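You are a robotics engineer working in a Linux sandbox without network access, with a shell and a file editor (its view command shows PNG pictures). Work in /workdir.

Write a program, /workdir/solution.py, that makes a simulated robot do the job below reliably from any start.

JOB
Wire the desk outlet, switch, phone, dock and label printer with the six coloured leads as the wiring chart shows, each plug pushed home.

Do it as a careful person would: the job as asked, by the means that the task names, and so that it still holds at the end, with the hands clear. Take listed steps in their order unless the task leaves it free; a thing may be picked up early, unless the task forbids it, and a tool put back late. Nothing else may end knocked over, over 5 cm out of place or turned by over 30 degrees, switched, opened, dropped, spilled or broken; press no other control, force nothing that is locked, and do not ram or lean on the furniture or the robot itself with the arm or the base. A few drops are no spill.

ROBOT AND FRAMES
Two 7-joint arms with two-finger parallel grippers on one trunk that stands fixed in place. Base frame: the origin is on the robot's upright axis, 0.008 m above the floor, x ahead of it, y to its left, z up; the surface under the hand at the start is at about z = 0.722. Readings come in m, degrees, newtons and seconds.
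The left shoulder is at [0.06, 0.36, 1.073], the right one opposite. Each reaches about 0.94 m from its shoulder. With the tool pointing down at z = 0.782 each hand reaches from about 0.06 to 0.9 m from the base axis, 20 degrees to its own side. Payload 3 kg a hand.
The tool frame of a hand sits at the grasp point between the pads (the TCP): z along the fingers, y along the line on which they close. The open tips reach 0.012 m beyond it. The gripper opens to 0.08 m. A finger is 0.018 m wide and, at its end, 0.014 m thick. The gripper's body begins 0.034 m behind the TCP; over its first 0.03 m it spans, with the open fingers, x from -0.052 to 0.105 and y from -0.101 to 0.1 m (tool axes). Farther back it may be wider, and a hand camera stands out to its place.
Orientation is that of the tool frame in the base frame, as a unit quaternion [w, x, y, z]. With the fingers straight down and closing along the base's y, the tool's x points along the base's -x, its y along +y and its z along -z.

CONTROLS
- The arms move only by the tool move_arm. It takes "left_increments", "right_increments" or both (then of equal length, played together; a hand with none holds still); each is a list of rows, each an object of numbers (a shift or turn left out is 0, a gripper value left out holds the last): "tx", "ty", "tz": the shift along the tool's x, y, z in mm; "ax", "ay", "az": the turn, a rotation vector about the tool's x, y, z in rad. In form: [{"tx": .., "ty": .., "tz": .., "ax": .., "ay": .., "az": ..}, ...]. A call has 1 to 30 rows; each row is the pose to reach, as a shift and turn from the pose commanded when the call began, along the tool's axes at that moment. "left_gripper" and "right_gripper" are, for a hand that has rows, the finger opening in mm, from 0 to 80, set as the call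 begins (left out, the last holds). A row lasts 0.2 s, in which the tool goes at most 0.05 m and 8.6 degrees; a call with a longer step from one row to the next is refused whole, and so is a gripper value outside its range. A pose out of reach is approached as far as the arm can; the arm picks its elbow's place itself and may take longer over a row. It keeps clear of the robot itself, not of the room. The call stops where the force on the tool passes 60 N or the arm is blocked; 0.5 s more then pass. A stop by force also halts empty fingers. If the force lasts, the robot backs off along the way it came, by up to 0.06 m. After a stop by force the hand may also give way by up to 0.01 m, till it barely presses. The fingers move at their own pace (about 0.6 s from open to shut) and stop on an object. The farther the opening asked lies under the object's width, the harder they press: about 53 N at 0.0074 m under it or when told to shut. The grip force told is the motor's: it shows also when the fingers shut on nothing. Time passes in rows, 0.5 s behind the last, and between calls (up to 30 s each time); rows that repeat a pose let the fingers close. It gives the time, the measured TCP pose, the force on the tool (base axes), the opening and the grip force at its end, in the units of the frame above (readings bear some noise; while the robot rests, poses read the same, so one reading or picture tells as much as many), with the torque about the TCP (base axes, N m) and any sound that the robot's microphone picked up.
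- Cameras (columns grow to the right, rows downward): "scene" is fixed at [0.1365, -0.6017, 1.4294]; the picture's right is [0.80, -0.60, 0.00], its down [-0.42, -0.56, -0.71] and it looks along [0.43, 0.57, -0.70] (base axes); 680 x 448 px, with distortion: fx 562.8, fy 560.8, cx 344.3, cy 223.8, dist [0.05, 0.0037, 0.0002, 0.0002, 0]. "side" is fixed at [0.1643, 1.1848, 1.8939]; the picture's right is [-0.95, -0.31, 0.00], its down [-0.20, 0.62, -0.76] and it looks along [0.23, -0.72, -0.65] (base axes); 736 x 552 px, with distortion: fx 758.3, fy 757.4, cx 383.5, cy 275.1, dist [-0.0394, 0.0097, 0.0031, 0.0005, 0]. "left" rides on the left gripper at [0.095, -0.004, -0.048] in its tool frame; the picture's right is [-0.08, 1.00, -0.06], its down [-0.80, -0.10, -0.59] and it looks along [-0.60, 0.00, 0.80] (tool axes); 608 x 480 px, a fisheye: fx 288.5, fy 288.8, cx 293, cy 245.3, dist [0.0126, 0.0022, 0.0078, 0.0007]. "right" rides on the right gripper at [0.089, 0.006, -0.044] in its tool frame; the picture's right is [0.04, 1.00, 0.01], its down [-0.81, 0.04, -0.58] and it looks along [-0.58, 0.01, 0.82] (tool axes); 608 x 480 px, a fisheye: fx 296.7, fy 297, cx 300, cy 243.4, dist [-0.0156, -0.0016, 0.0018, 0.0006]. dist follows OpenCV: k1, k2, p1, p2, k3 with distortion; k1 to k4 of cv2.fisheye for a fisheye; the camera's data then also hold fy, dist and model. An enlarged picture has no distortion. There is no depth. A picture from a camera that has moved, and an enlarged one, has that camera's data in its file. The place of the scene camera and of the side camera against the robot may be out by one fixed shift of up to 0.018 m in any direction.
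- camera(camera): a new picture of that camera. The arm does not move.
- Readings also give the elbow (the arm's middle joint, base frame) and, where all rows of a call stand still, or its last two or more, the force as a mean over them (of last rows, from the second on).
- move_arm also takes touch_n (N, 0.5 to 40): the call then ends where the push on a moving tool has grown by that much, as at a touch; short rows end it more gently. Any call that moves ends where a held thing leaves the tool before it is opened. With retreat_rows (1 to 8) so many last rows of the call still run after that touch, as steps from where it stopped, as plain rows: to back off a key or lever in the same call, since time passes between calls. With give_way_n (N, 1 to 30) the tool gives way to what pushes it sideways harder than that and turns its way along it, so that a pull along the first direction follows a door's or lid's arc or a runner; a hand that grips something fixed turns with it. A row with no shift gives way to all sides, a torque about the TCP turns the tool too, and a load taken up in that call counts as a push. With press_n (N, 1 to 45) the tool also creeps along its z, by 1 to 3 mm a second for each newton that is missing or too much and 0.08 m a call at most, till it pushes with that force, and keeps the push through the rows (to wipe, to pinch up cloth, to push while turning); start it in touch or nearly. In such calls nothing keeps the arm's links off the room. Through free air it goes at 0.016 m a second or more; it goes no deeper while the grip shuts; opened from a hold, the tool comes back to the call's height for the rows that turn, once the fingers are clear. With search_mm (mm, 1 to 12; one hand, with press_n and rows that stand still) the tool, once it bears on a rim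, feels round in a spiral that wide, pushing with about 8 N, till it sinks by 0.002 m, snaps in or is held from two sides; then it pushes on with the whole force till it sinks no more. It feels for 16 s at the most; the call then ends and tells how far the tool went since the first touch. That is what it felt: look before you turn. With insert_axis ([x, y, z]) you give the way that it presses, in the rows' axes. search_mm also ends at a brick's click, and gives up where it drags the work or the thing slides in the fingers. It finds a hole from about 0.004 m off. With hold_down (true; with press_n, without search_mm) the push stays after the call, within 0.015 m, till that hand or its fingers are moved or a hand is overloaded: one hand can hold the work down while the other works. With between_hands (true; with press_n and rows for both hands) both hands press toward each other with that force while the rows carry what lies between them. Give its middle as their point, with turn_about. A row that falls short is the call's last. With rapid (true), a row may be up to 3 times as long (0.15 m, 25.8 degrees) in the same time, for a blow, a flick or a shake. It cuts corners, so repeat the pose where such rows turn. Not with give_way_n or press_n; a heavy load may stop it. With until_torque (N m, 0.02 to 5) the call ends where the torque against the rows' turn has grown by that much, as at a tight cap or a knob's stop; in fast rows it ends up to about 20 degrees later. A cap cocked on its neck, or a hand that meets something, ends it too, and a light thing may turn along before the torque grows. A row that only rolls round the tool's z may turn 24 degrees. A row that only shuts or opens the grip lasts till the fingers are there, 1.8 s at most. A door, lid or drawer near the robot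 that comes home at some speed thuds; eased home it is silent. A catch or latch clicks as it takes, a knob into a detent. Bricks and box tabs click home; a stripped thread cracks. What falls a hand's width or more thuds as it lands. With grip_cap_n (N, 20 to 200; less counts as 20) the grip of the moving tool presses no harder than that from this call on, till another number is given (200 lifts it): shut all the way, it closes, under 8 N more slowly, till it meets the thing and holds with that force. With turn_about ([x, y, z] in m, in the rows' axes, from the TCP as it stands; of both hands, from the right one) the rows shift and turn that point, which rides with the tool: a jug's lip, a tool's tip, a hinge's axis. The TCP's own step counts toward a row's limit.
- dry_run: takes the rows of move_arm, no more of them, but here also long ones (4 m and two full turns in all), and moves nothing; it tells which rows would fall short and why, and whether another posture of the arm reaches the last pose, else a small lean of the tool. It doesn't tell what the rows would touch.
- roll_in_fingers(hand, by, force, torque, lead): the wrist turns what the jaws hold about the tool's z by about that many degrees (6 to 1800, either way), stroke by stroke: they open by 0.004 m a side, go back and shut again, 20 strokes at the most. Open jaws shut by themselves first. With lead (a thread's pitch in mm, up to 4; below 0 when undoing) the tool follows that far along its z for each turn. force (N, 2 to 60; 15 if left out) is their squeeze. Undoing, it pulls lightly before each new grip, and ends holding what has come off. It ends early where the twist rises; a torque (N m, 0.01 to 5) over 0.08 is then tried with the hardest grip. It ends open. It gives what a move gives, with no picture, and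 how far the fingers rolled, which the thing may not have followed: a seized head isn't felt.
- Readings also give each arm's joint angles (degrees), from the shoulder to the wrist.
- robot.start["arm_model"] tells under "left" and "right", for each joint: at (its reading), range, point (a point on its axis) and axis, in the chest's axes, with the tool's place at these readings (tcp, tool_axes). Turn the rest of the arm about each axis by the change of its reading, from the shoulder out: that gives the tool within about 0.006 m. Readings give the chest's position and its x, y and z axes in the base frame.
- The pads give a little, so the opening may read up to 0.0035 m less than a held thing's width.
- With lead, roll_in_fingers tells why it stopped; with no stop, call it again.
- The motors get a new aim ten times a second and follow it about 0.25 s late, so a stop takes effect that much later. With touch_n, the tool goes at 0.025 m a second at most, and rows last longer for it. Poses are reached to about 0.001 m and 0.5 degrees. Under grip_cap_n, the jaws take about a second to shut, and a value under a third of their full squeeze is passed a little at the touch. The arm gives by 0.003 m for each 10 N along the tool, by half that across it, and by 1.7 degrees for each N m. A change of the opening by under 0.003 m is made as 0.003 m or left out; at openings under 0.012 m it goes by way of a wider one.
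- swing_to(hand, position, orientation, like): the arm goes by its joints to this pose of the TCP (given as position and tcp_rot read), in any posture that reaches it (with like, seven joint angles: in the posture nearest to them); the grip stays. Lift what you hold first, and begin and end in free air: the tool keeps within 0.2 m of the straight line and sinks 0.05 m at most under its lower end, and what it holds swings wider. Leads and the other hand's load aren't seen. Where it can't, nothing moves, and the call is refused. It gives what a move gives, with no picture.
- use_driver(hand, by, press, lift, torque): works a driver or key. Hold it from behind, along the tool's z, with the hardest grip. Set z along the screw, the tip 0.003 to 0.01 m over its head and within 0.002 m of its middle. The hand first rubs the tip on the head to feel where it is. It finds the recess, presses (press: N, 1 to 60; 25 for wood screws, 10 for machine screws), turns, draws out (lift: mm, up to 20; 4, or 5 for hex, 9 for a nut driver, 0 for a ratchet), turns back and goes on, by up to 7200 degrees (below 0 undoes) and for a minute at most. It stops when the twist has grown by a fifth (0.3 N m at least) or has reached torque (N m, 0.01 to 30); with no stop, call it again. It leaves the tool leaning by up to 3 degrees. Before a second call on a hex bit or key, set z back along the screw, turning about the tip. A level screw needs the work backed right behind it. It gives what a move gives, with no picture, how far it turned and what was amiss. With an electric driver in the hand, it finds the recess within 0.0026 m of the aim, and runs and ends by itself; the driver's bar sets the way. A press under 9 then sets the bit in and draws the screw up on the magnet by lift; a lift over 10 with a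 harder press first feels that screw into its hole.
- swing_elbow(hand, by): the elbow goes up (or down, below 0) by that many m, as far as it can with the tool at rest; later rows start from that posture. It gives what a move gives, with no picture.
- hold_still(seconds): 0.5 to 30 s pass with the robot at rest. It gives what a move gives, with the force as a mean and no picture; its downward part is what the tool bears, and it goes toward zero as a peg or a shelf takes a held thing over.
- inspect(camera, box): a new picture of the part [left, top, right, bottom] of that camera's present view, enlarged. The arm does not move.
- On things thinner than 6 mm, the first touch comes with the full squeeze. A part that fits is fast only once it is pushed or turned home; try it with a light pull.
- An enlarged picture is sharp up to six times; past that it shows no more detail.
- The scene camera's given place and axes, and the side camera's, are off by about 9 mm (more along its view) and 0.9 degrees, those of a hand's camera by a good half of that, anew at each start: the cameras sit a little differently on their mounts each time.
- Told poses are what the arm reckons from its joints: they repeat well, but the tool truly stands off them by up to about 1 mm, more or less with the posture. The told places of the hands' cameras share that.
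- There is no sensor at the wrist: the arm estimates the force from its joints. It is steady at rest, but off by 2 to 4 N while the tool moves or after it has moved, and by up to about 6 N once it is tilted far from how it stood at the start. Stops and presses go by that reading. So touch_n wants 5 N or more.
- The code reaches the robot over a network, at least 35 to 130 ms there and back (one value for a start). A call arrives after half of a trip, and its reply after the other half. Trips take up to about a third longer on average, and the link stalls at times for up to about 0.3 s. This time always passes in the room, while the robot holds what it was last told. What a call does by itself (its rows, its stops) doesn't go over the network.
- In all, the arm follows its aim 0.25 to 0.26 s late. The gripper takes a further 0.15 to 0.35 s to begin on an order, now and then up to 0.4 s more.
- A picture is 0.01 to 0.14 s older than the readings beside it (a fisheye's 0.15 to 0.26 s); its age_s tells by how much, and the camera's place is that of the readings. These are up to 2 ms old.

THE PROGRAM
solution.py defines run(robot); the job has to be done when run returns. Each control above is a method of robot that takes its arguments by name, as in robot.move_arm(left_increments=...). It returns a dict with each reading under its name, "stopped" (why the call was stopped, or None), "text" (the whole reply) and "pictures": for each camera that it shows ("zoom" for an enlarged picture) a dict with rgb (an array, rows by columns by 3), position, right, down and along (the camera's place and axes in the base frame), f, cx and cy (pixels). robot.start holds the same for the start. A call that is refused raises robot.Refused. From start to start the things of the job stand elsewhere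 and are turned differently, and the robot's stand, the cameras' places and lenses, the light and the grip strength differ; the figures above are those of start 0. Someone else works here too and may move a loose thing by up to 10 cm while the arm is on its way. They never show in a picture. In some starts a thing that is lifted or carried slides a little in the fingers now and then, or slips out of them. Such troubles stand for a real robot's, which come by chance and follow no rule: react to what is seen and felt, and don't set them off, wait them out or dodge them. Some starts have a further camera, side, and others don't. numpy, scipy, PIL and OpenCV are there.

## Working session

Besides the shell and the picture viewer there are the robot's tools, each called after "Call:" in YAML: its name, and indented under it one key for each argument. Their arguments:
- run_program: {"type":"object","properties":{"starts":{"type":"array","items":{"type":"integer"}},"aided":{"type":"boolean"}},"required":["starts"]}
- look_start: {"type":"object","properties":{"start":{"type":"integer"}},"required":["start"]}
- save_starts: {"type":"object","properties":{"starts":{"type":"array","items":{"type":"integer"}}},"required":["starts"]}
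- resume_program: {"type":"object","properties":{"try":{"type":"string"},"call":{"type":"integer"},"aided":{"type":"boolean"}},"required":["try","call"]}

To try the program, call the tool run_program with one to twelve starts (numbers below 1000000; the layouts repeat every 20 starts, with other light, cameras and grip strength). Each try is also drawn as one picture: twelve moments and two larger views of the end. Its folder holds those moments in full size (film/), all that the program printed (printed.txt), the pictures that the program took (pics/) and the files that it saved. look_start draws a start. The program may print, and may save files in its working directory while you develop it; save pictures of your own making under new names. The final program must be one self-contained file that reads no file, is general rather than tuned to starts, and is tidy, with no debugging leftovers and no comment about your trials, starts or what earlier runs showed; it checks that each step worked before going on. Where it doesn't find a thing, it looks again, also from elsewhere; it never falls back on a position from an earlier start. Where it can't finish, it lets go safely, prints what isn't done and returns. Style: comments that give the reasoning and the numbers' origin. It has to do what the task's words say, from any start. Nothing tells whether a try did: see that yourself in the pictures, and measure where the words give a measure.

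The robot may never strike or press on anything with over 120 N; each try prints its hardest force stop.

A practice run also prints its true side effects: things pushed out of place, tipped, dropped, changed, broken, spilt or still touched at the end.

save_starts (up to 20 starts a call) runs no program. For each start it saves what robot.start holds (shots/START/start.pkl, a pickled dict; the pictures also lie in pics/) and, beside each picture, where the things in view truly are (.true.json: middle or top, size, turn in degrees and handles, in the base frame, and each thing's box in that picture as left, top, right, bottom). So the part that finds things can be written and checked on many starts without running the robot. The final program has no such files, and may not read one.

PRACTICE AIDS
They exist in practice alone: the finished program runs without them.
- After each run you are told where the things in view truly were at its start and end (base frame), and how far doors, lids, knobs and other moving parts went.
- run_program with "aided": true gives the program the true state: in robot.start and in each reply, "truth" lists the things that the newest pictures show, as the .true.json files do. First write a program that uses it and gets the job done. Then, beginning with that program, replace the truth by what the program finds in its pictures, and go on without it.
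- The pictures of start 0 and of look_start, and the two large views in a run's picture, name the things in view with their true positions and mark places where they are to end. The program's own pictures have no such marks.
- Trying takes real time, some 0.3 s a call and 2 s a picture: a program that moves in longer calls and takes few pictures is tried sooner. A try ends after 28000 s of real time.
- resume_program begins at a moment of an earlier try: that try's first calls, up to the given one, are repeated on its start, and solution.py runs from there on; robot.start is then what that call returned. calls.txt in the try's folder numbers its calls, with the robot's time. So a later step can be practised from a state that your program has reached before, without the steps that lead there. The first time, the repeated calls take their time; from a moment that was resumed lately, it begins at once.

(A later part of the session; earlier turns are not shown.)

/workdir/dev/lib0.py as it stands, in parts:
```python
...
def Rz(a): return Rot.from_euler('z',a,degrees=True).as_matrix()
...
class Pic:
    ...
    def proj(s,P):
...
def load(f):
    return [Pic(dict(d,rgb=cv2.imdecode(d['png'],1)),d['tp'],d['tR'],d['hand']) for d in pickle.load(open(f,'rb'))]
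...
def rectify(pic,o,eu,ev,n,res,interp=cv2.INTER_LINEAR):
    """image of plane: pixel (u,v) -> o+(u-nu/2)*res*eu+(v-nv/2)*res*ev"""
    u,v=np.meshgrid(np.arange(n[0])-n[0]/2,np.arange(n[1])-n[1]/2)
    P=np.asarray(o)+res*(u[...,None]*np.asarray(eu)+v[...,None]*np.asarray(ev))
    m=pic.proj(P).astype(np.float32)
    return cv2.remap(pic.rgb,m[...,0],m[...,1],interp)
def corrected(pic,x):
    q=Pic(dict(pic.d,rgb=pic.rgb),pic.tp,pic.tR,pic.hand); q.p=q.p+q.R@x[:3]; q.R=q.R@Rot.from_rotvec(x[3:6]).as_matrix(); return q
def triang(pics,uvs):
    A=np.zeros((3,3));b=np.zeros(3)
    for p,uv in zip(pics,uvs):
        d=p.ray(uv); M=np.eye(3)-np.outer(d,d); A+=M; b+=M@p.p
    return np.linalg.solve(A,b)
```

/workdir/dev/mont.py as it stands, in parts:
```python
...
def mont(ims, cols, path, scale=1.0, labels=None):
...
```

View /workdir/v/a.png

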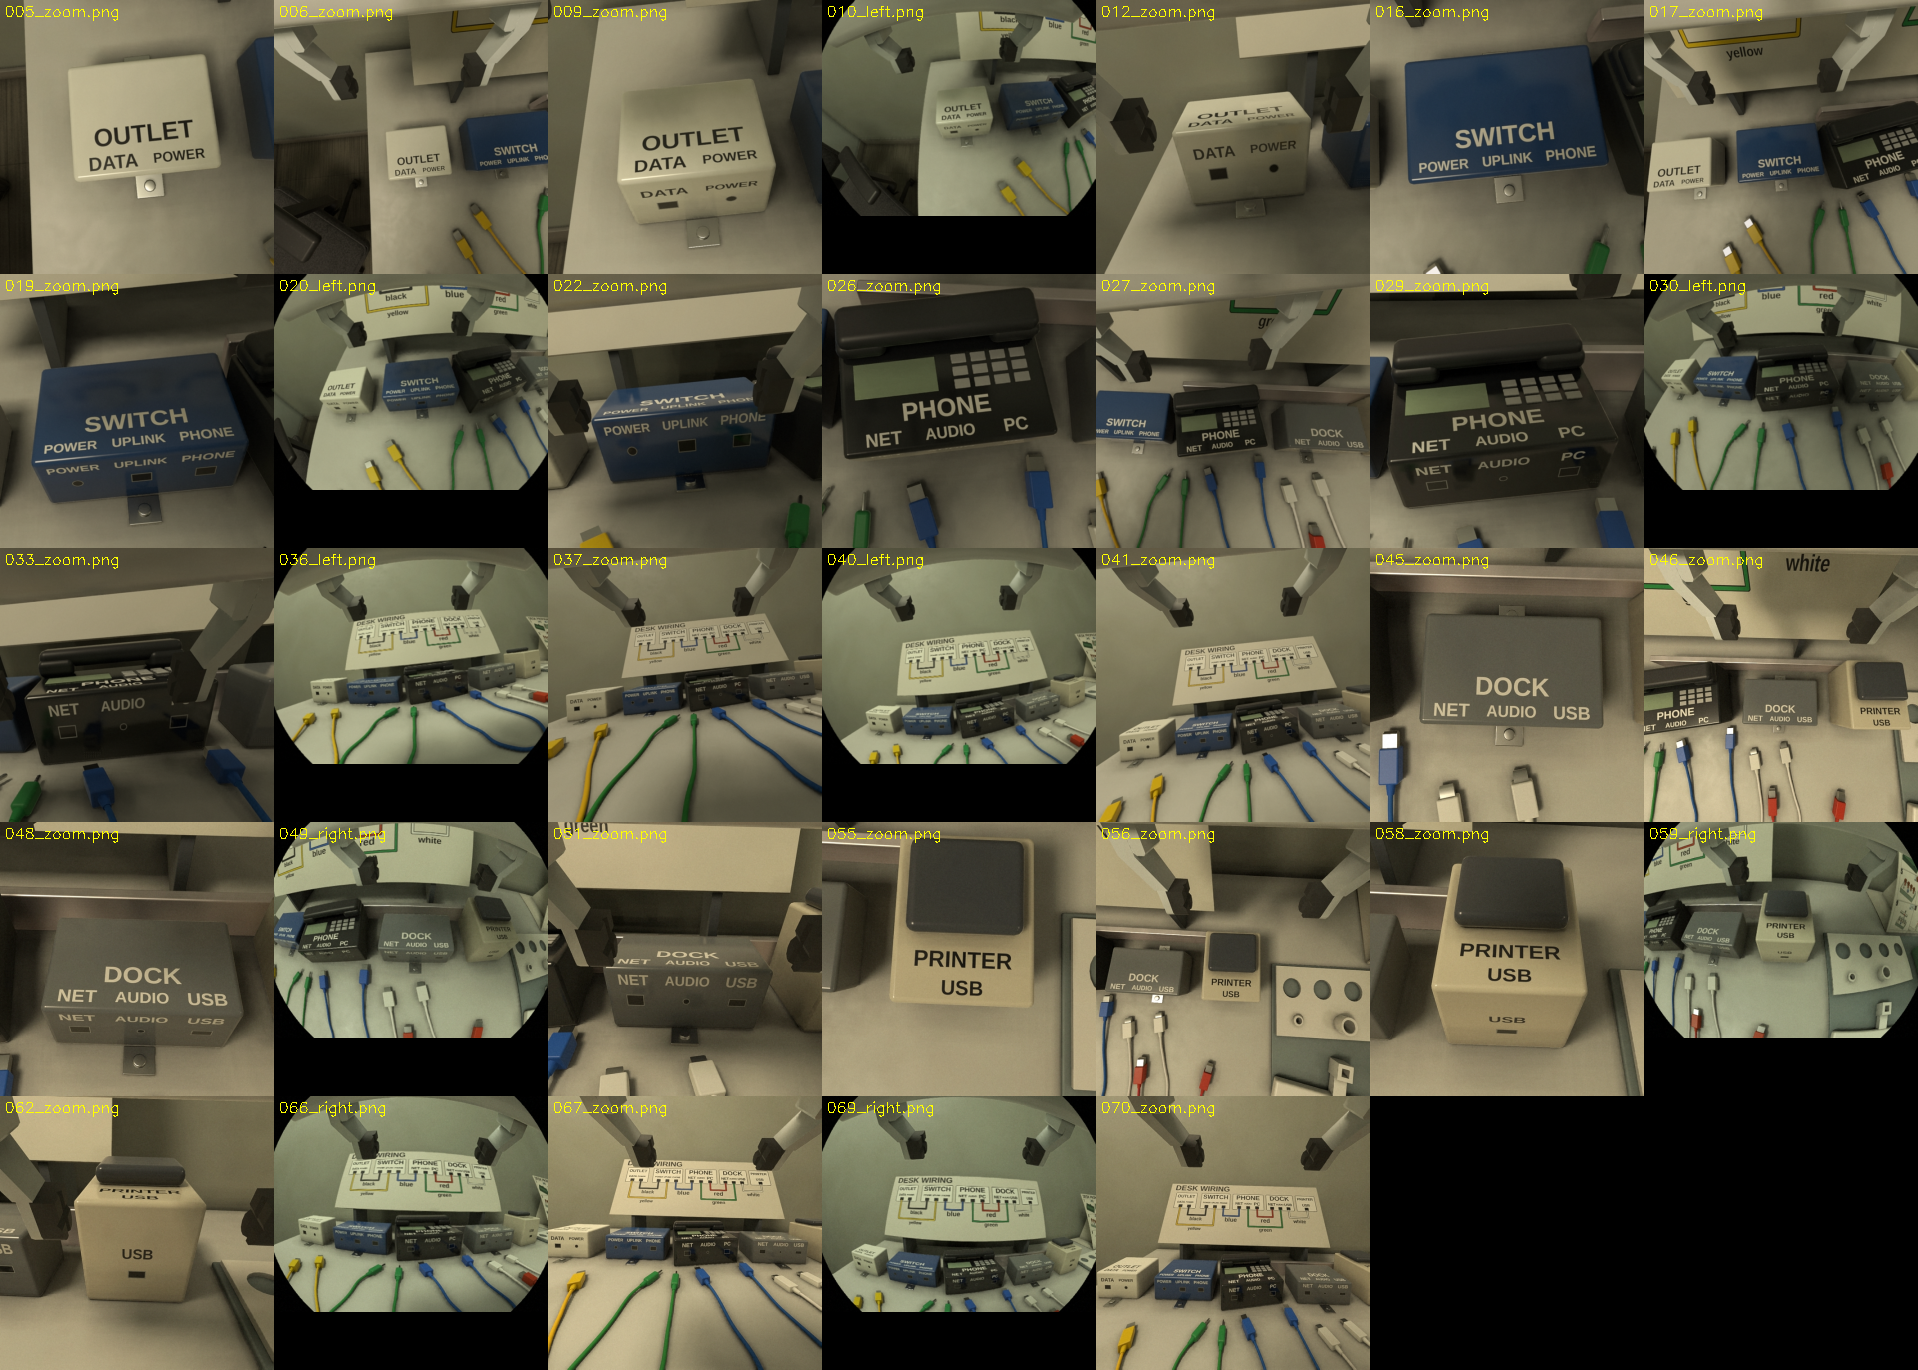

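```bash
cd /workdir; cat > dev/meas4.py <<'E'
import sys; sys.path.insert(0,'/workdir/dev')
from lib0 import *; from mont import mont
from scipy.optimize import minimize, minimize_scalar
cal=pickle.load(open('dev/cal0.pkl','rb')); D=pickle.load(open('dev/dev0.pkl','rb'))
P=[corrected(p,cal[p.hand]) for p in load('runs/008_start0/pics.pkl')[2:]]
def grid(im,res,step=0.01):
    im=np.ascontiguousarray(im[...,::-1]); h,w=im.shape[:2]
    for k in range(-30,31):
        for kk in range(-30,31):
            cv2.circle(im,(int(round(w/2+k*step/res)),int(round(h/2+kk*step/res))),2 if k==0 or kk==0 else 1,(0,0,255),-1)
    return im
def prep(i):
    g=i.astype(np.float32).mean(2); g=g-cv2.GaussianBlur(g,(0,0),10); return cv2.GaussianBlur(g/(np.sqrt(cv2.GaussianBlur(g*g,(0,0),15))+3),(0,0),1)
def words(im,res,dark,gap=30):
    g=im.astype(np.float32).mean(2); g=-g if dark else g
    t=g-cv2.morphologyEx(g,cv2.MORPH_OPEN,np.ones((45,45)))
    m=(t>0.5*cv2.dilate(t,np.ones((61,61))))&(t>0.3*np.percentile(t,99))
    n,l,st,_=cv2.connectedComponentsWithStats(m.astype(np.uint8))
    m=np.isin(l,[i for i in range(1,n) if st[i,3]>30 and st[i,3]<170 and st[i,2]<400])
    n,l,st,_=cv2.connectedComponentsWithStats(cv2.morphologyEx(m.astype(np.uint8),cv2.MORPH_CLOSE,np.ones((1,gap+1))))
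    H,W=g.shape
    for i in range(1,n):
        x,y,w,h,a=st[i]
        if w>40: print('    u %.2f  v %.2f  w %.2f h %.2f'%((x+w/2-.5-W/2)*res*1e3,-(y+h/2-.5-H/2)*res*1e3,w*res*1e3,h*res*1e3))
ims=[];ims2=[]
for name,k,z in (('outlet',0,.785),('switch',5,.7795),('phone',10,.785),('dock',19,.779),('printer',24,.81)):
    o,yaw=D[name]; R=Rz(yaw)
    def top(j,z,n=(200,80),res=0.0004,d=0.02): return rectify(P[k+j],np.r_[o[:2],z]+R[:,0]*d,-R[:,1],-R[:,0],n,res)
    zs=np.arange(z-0.01,z+0.01,0.0002); c=[(prep(top(0,z))*prep(top(2,z))).mean() for z in zs]; z=zs[np.argmax(c)]
    print(name,'top z',z)
    # refine yaw from text baseline
    def sharp(y):
        global R; R=Rz(y); g=top(0,z,(800,340),0.0001).astype(np.float32).mean(2); return -(np.diff(g.mean(1))**2).sum()
    ys=np.arange(yaw-2,yaw+2,0.05); yaw=ys[np.argmin([sharp(y) for y in ys])]; R=Rz(yaw); print('  yaw',yaw)
    def front(j,d,n=(200,90),res=0.0004): return rectify(P[k+j],o+R[:,0]*d,-R[:,1],[0,0,-1],n,res)
    ds=np.arange(-0.004,0.004,0.0001); d=ds[np.argmax([(prep(front(2,d))*prep(front(4,d))).mean() for d in ds])]; o=o+R[:,0]*d; print('  d',d,o); D[name]=(o,yaw)
    print('  top (v+20 = depth)'); words(top(0,z,(1400,400),0.0001),0.0001,name in('outlet','printer'))
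    print('  front (v rel z=.76)'); words(front(4,0,(1400,400),0.0001),0.0001,name in('outlet','printer'),20)
    ims.append(grid(top(0,z,(560,560),0.0003,0.05),0.0003)); ims2.append(grid(front(4,0,(1400,400),0.0001),0.0001))
o,yaw=D['dock']; R=Rz(yaw)
ims.append(grid(rectify(P[20],np.r_[o[:2],0.76]+R[:,0]*0.05,-R[:,1],-R[:,0],(560,560),0.001),0.001,0.05))
mont(ims,3,'v/a.png'); mont(ims2,2,'v/b.png',0.7); pickle.dump(D,open('dev/dev0b.pkl','wb'))
E
python3 dev/meas4.py
```

```text
outlet top z 0.7873999999999987
  yaw -9.960665012335692
  d -0.0012000000000000049 [0.6762 0.2301 0.76  ]
  top (v+20 = depth)
    u 3.00  v 7.35  w 65.70 h 11.60
    u -18.70  v -9.35  w 31.30 h 8.40
    u 24.35  v -9.35  w 32.80 h 6.40
  front (v rel z=.76)
    u -24.65  v 10.00  w 15.60 h 8.10
    u -13.55  v 10.00  w 6.80 h 8.10
    u -6.75  v 9.95  w 7.40 h 8.00
    u 25.25  v 9.95  w 32.80 h 6.40
switch top z 0.7798999999999988
  yaw -9.943123555016758
  d -0.0002000000000000066 [0.6497 0.0737 0.76  ]
  top (v+20 = depth)
    u -1.10  v 7.15  w 67.50 h 12.60
    u 42.50  v -9.65  w 33.50 h 7.20
    u -44.00  v -9.60  w 33.10 h 6.70
    u -0.75  v -9.60  w 33.40 h 6.70
  front (v rel z=.76)
    u 43.40  v 9.60  w 33.30 h 7.10
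    u -42.80  v 9.75  w 32.90 h 6.60
    u 0.30  v 9.65  w 33.10 h 6.60
    u -42.75  v -7.95  w 7.60 h 7.60
    u 0.35  v -8.80  w 13.80 h 8.70
phone top z 0.7819999999999993
  yaw -0.20617951676250268
  d 0.0007999999999999917 [ 0.6092 -0.09    0.76  ]
  top (v+20 = depth)
    u -2.45  v 6.80  w 60.40 h 12.50
    u -47.20  v -9.80  w 24.10 h 8.70
    u 42.75  v -9.95  w 15.60 h 8.80
    u -2.45  v -9.95  w 33.60 h 7.80
  front (v rel z=.76)
    u -46.40  v 9.55  w 22.70 h 8.40
    u -1.45  v 9.45  w 33.60 h 7.80
    u -46.55  v -8.10  w 14.20 h 10.70
    u 44.05  v -8.25  w 14.40 h 10.60
    u -1.35  v -8.20  w 6.00 h 5.70
dock top z 0.778599999999999
  yaw -9.982225458937641
  d 0.000299999999999993 [ 0.5921 -0.2571  0.76  ]
  top (v+20 = depth)
    u -0.55  v 7.05  w 50.20 h 12.40
    u 40.25  v -9.65  w 24.40 h 8.80
    u -41.85  v -9.65  w 24.00 h 8.60
    u -1.15  v -9.70  w 33.60 h 7.70
  front (v rel z=.76)
    u -41.60  v 8.50  w 22.70 h 8.30
    u 40.60  v 8.55  w 23.10 h 8.20
    u -0.75  v 8.45  w 33.60 h 7.80
    u -41.80  v -9.30  w 14.10 h 10.50
    u 36.50  v -8.70  w 5.50 h 5.70
    u -0.45  v -9.30  w 5.80 h 5.50
printer top z 0.8049999999999995
  yaw -8.865699589279345
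  d -6.938893903907228e-18 [ 0.5664 -0.406   0.76  ]
  top (v+20 = depth)
    u -3.30  v 7.40  w 58.90 h 9.50
    u -3.30  v -9.35  w 24.30 h 8.60
  front (v rel z=.76)
    u -2.95  v 9.00  w 22.80 h 8.10
```

View /workdir/v/a.png

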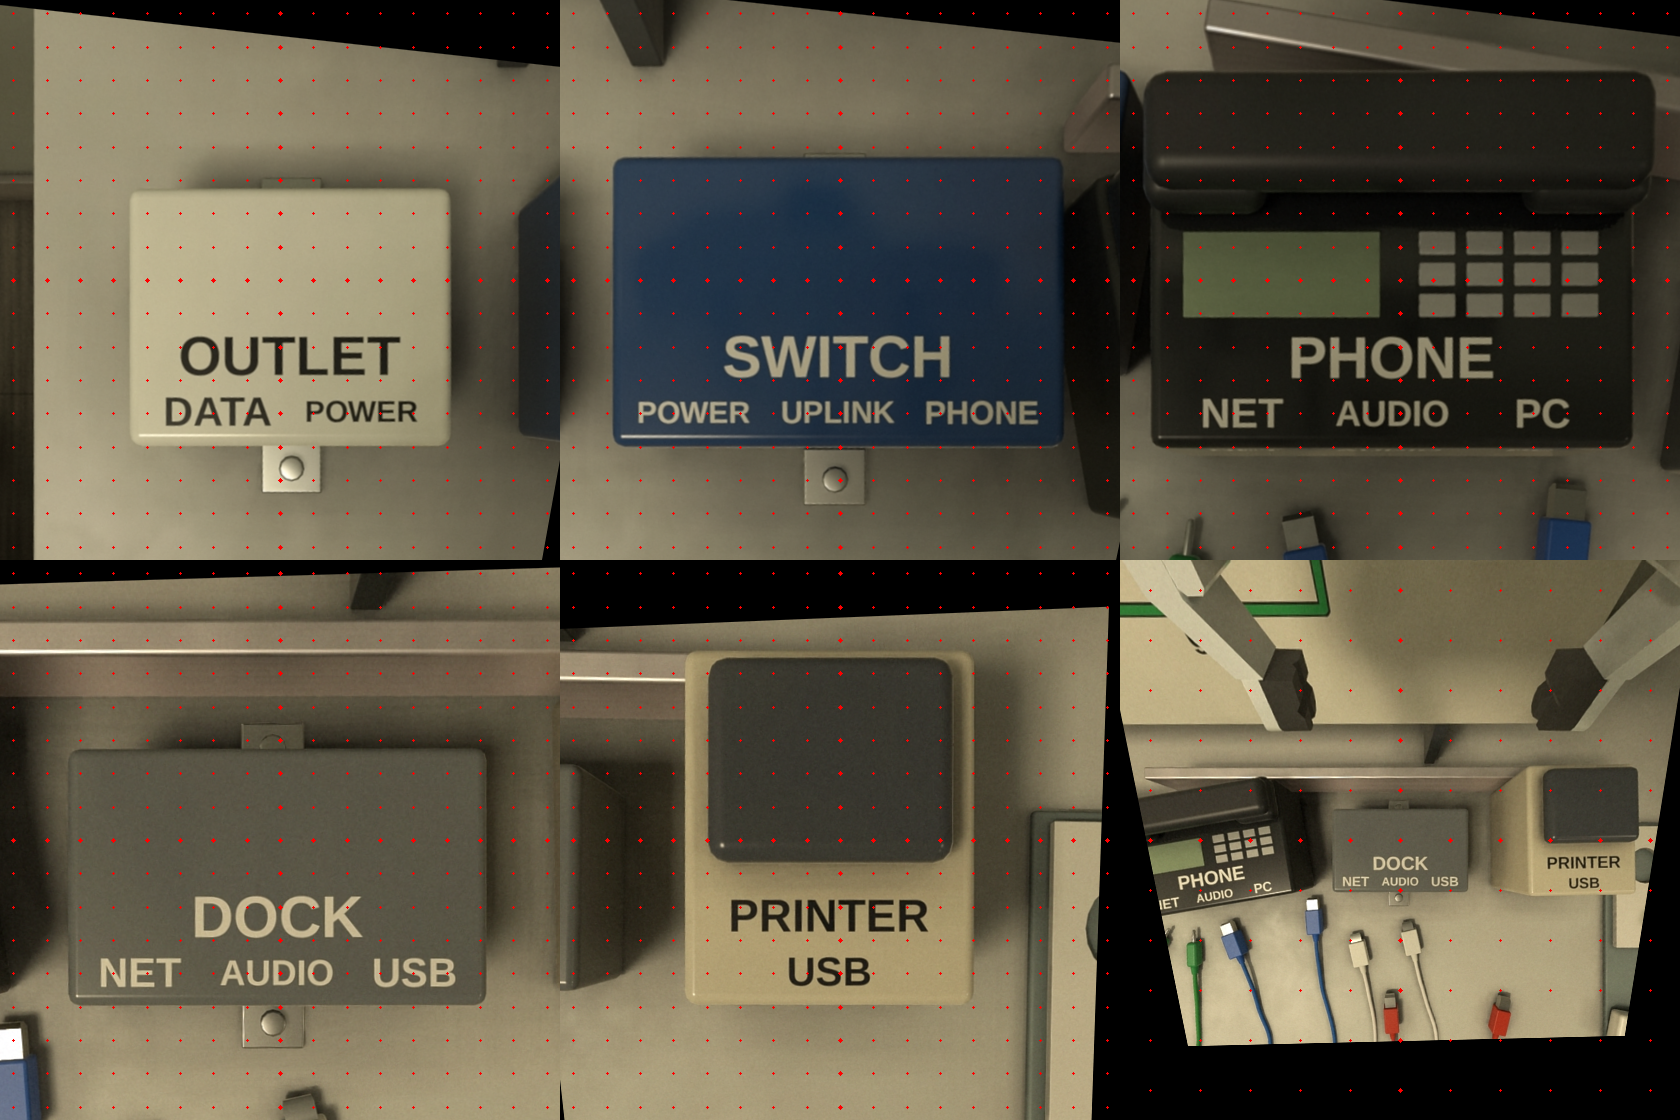

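View /workdir/v/b.png

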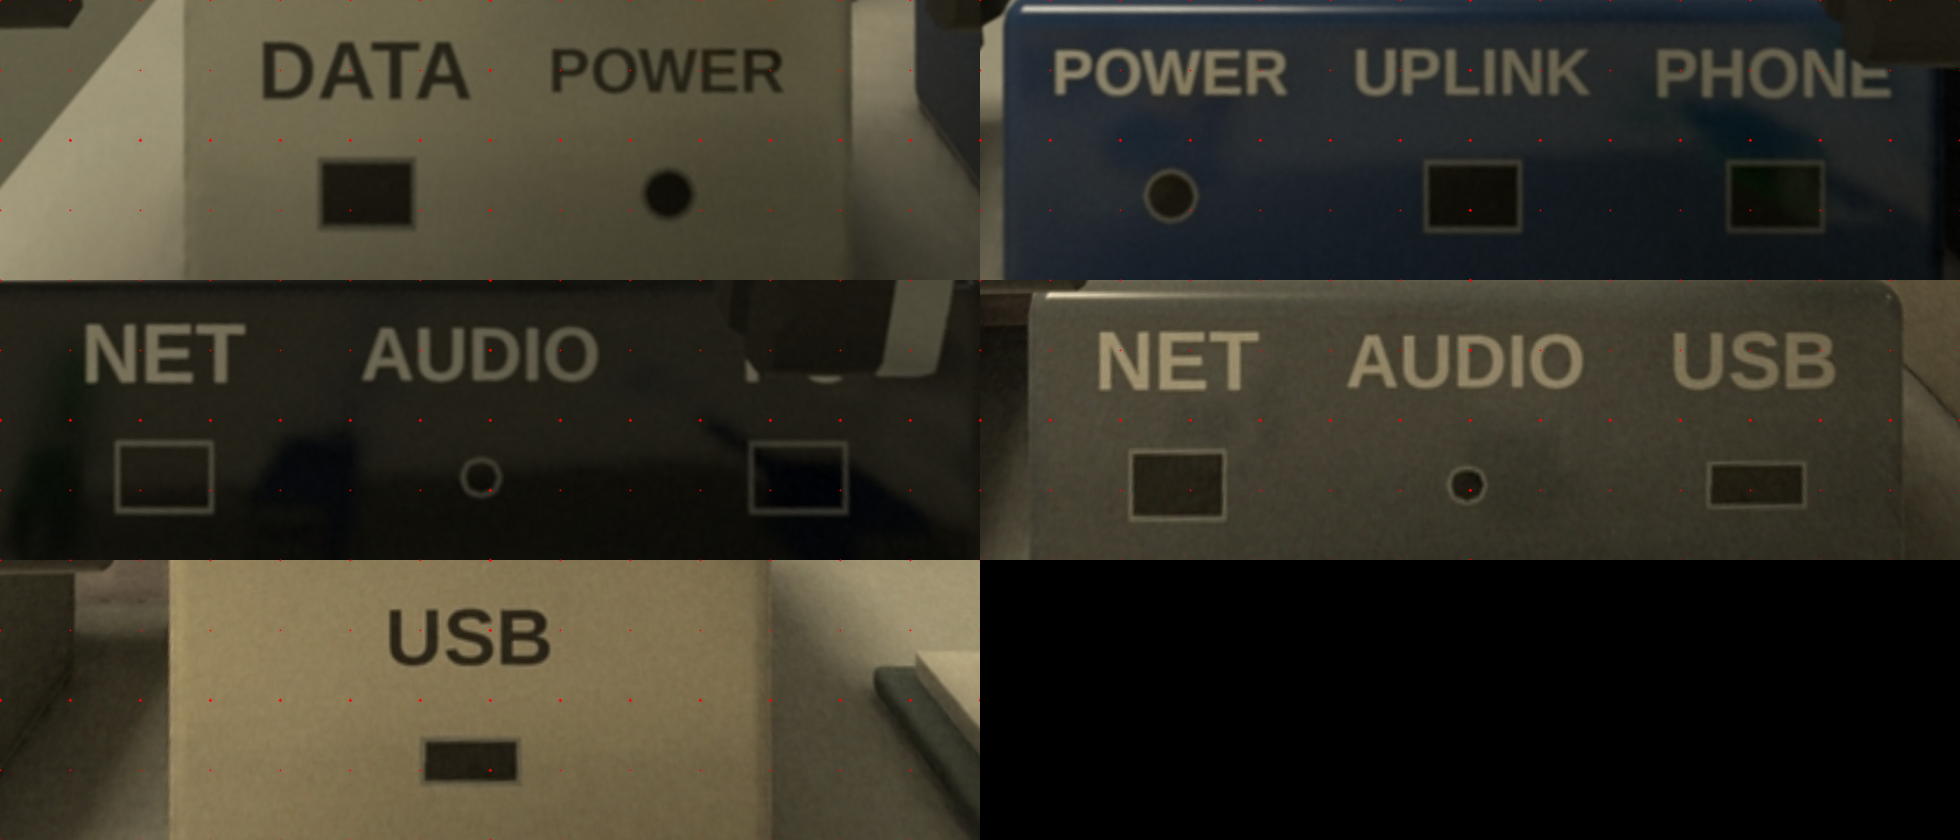

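```bash
cd /workdir; cat > dev/meas5.py <<'E'
import sys; sys.path.insert(0,'/workdir/dev')
from lib0 import *; from mont import mont
from scipy.optimize import minimize
cal=pickle.load(open('dev/cal0.pkl','rb')); D=pickle.load(open('dev/dev0b.pkl','rb'))
P=[corrected(p,cal[p.hand]) for p in load('runs/008_start0/pics.pkl')[2:]]
def grid(im,res,step=0.01):
    im=np.ascontiguousarray(im[...,::-1]); h,w=im.shape[:2]
    for k in range(-40,41):
        for kk in range(-30,31):
            cv2.circle(im,(int(round(w/2+k*step/res)),int(round(h/2+kk*step/res))),2 if k==0 or kk==0 else 1,(0,0,255),-1)
    return im
R=Rz(-9.96); o=D['switch'][0]-R[:,1]*0.0003; o[2]=0.7225
for n,u in (('outlet',3.8),('dock',-.6),('phone',-1.3),('printer',-3)): print(n,R.T@(D[n][0]-Rz(D[n][1])[:,1]*u/1000-o)/1.03)
s=cv2.SIFT_create(); A,B=P[16],P[32]
(ka,da),(kb,db)=[s.detectAndCompute(p.rgb,None) for p in(A,B)]
X=[]
for m,n in cv2.BFMatcher().knnMatch(da,db,2):
    if m.distance<0.8*n.distance:
        uv=[ka[m.queryIdx].pt,kb[m.trainIdx].pt]; x=triang([A,B],uv)
        if np.linalg.norm(A.proj(x)-uv[0])<1.5: X.append(R.T@(x-o))
X=np.array(X); X=X[(X[:,2]>0.12)&(X[:,0]<0.4)&(X[:,0]>0.1)]
for _ in range(3):
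    c=np.linalg.lstsq(np.c_[X[:,1:],np.ones(len(X))],X[:,0],rcond=None)[0]; r=np.c_[X[:,1:],np.ones(len(X))]@c-X[:,0]; X=X[abs(r)<2*r.std()]
print(len(X),c,r.std(),np.degrees(np.arctan(c[1])))
t=np.arctan(c[1]); up=R@[np.sin(t),0,np.cos(t)]; cc=o+R@[c[1]*0.22+c[2],-0.16,0.22]; print(R.T@(cc-o))
ims=[grid(rectify(p,cc,-R[:,1],-up,(1500,640),0.0005),0.0005,0.02) for p in (P[32],)]
mont(ims,1,'v/a.png')
P=[corrected(p,cal.get(p.hand,np.zeros(6))) for p in load('runs/007_start0/pics.pkl')[2:]]
ims=[]
for k,c,yaw in ((0,[0.544,0.187,0.7295],16),(4,[0.494,0.255,0.7285],11),(8,[0.561,-0.016,0.728],-8),(12,[0.529,-0.204,0.7275],-2)):
    R=Rz(yaw); ims.append(grid(rectify(P[k],c,R[:,0],-R[:,1],(900,400),0.0000721),0.0000721,0.00515))
mont(ims,2,'v/b.png')
E
python3 dev/meas5.py
```

```text
outlet [-0.0009  0.1506  0.0364]
dock [ 0.0005 -0.3251  0.0364]
phone [-0.0115 -0.1618  0.0364]
printer [ 0.0009 -0.4695  0.0364]
136 [-0.0087  0.4749  0.0972] 0.0012610970979218474 25.404021904547097
[ 0.2017 -0.16    0.22  ]
```

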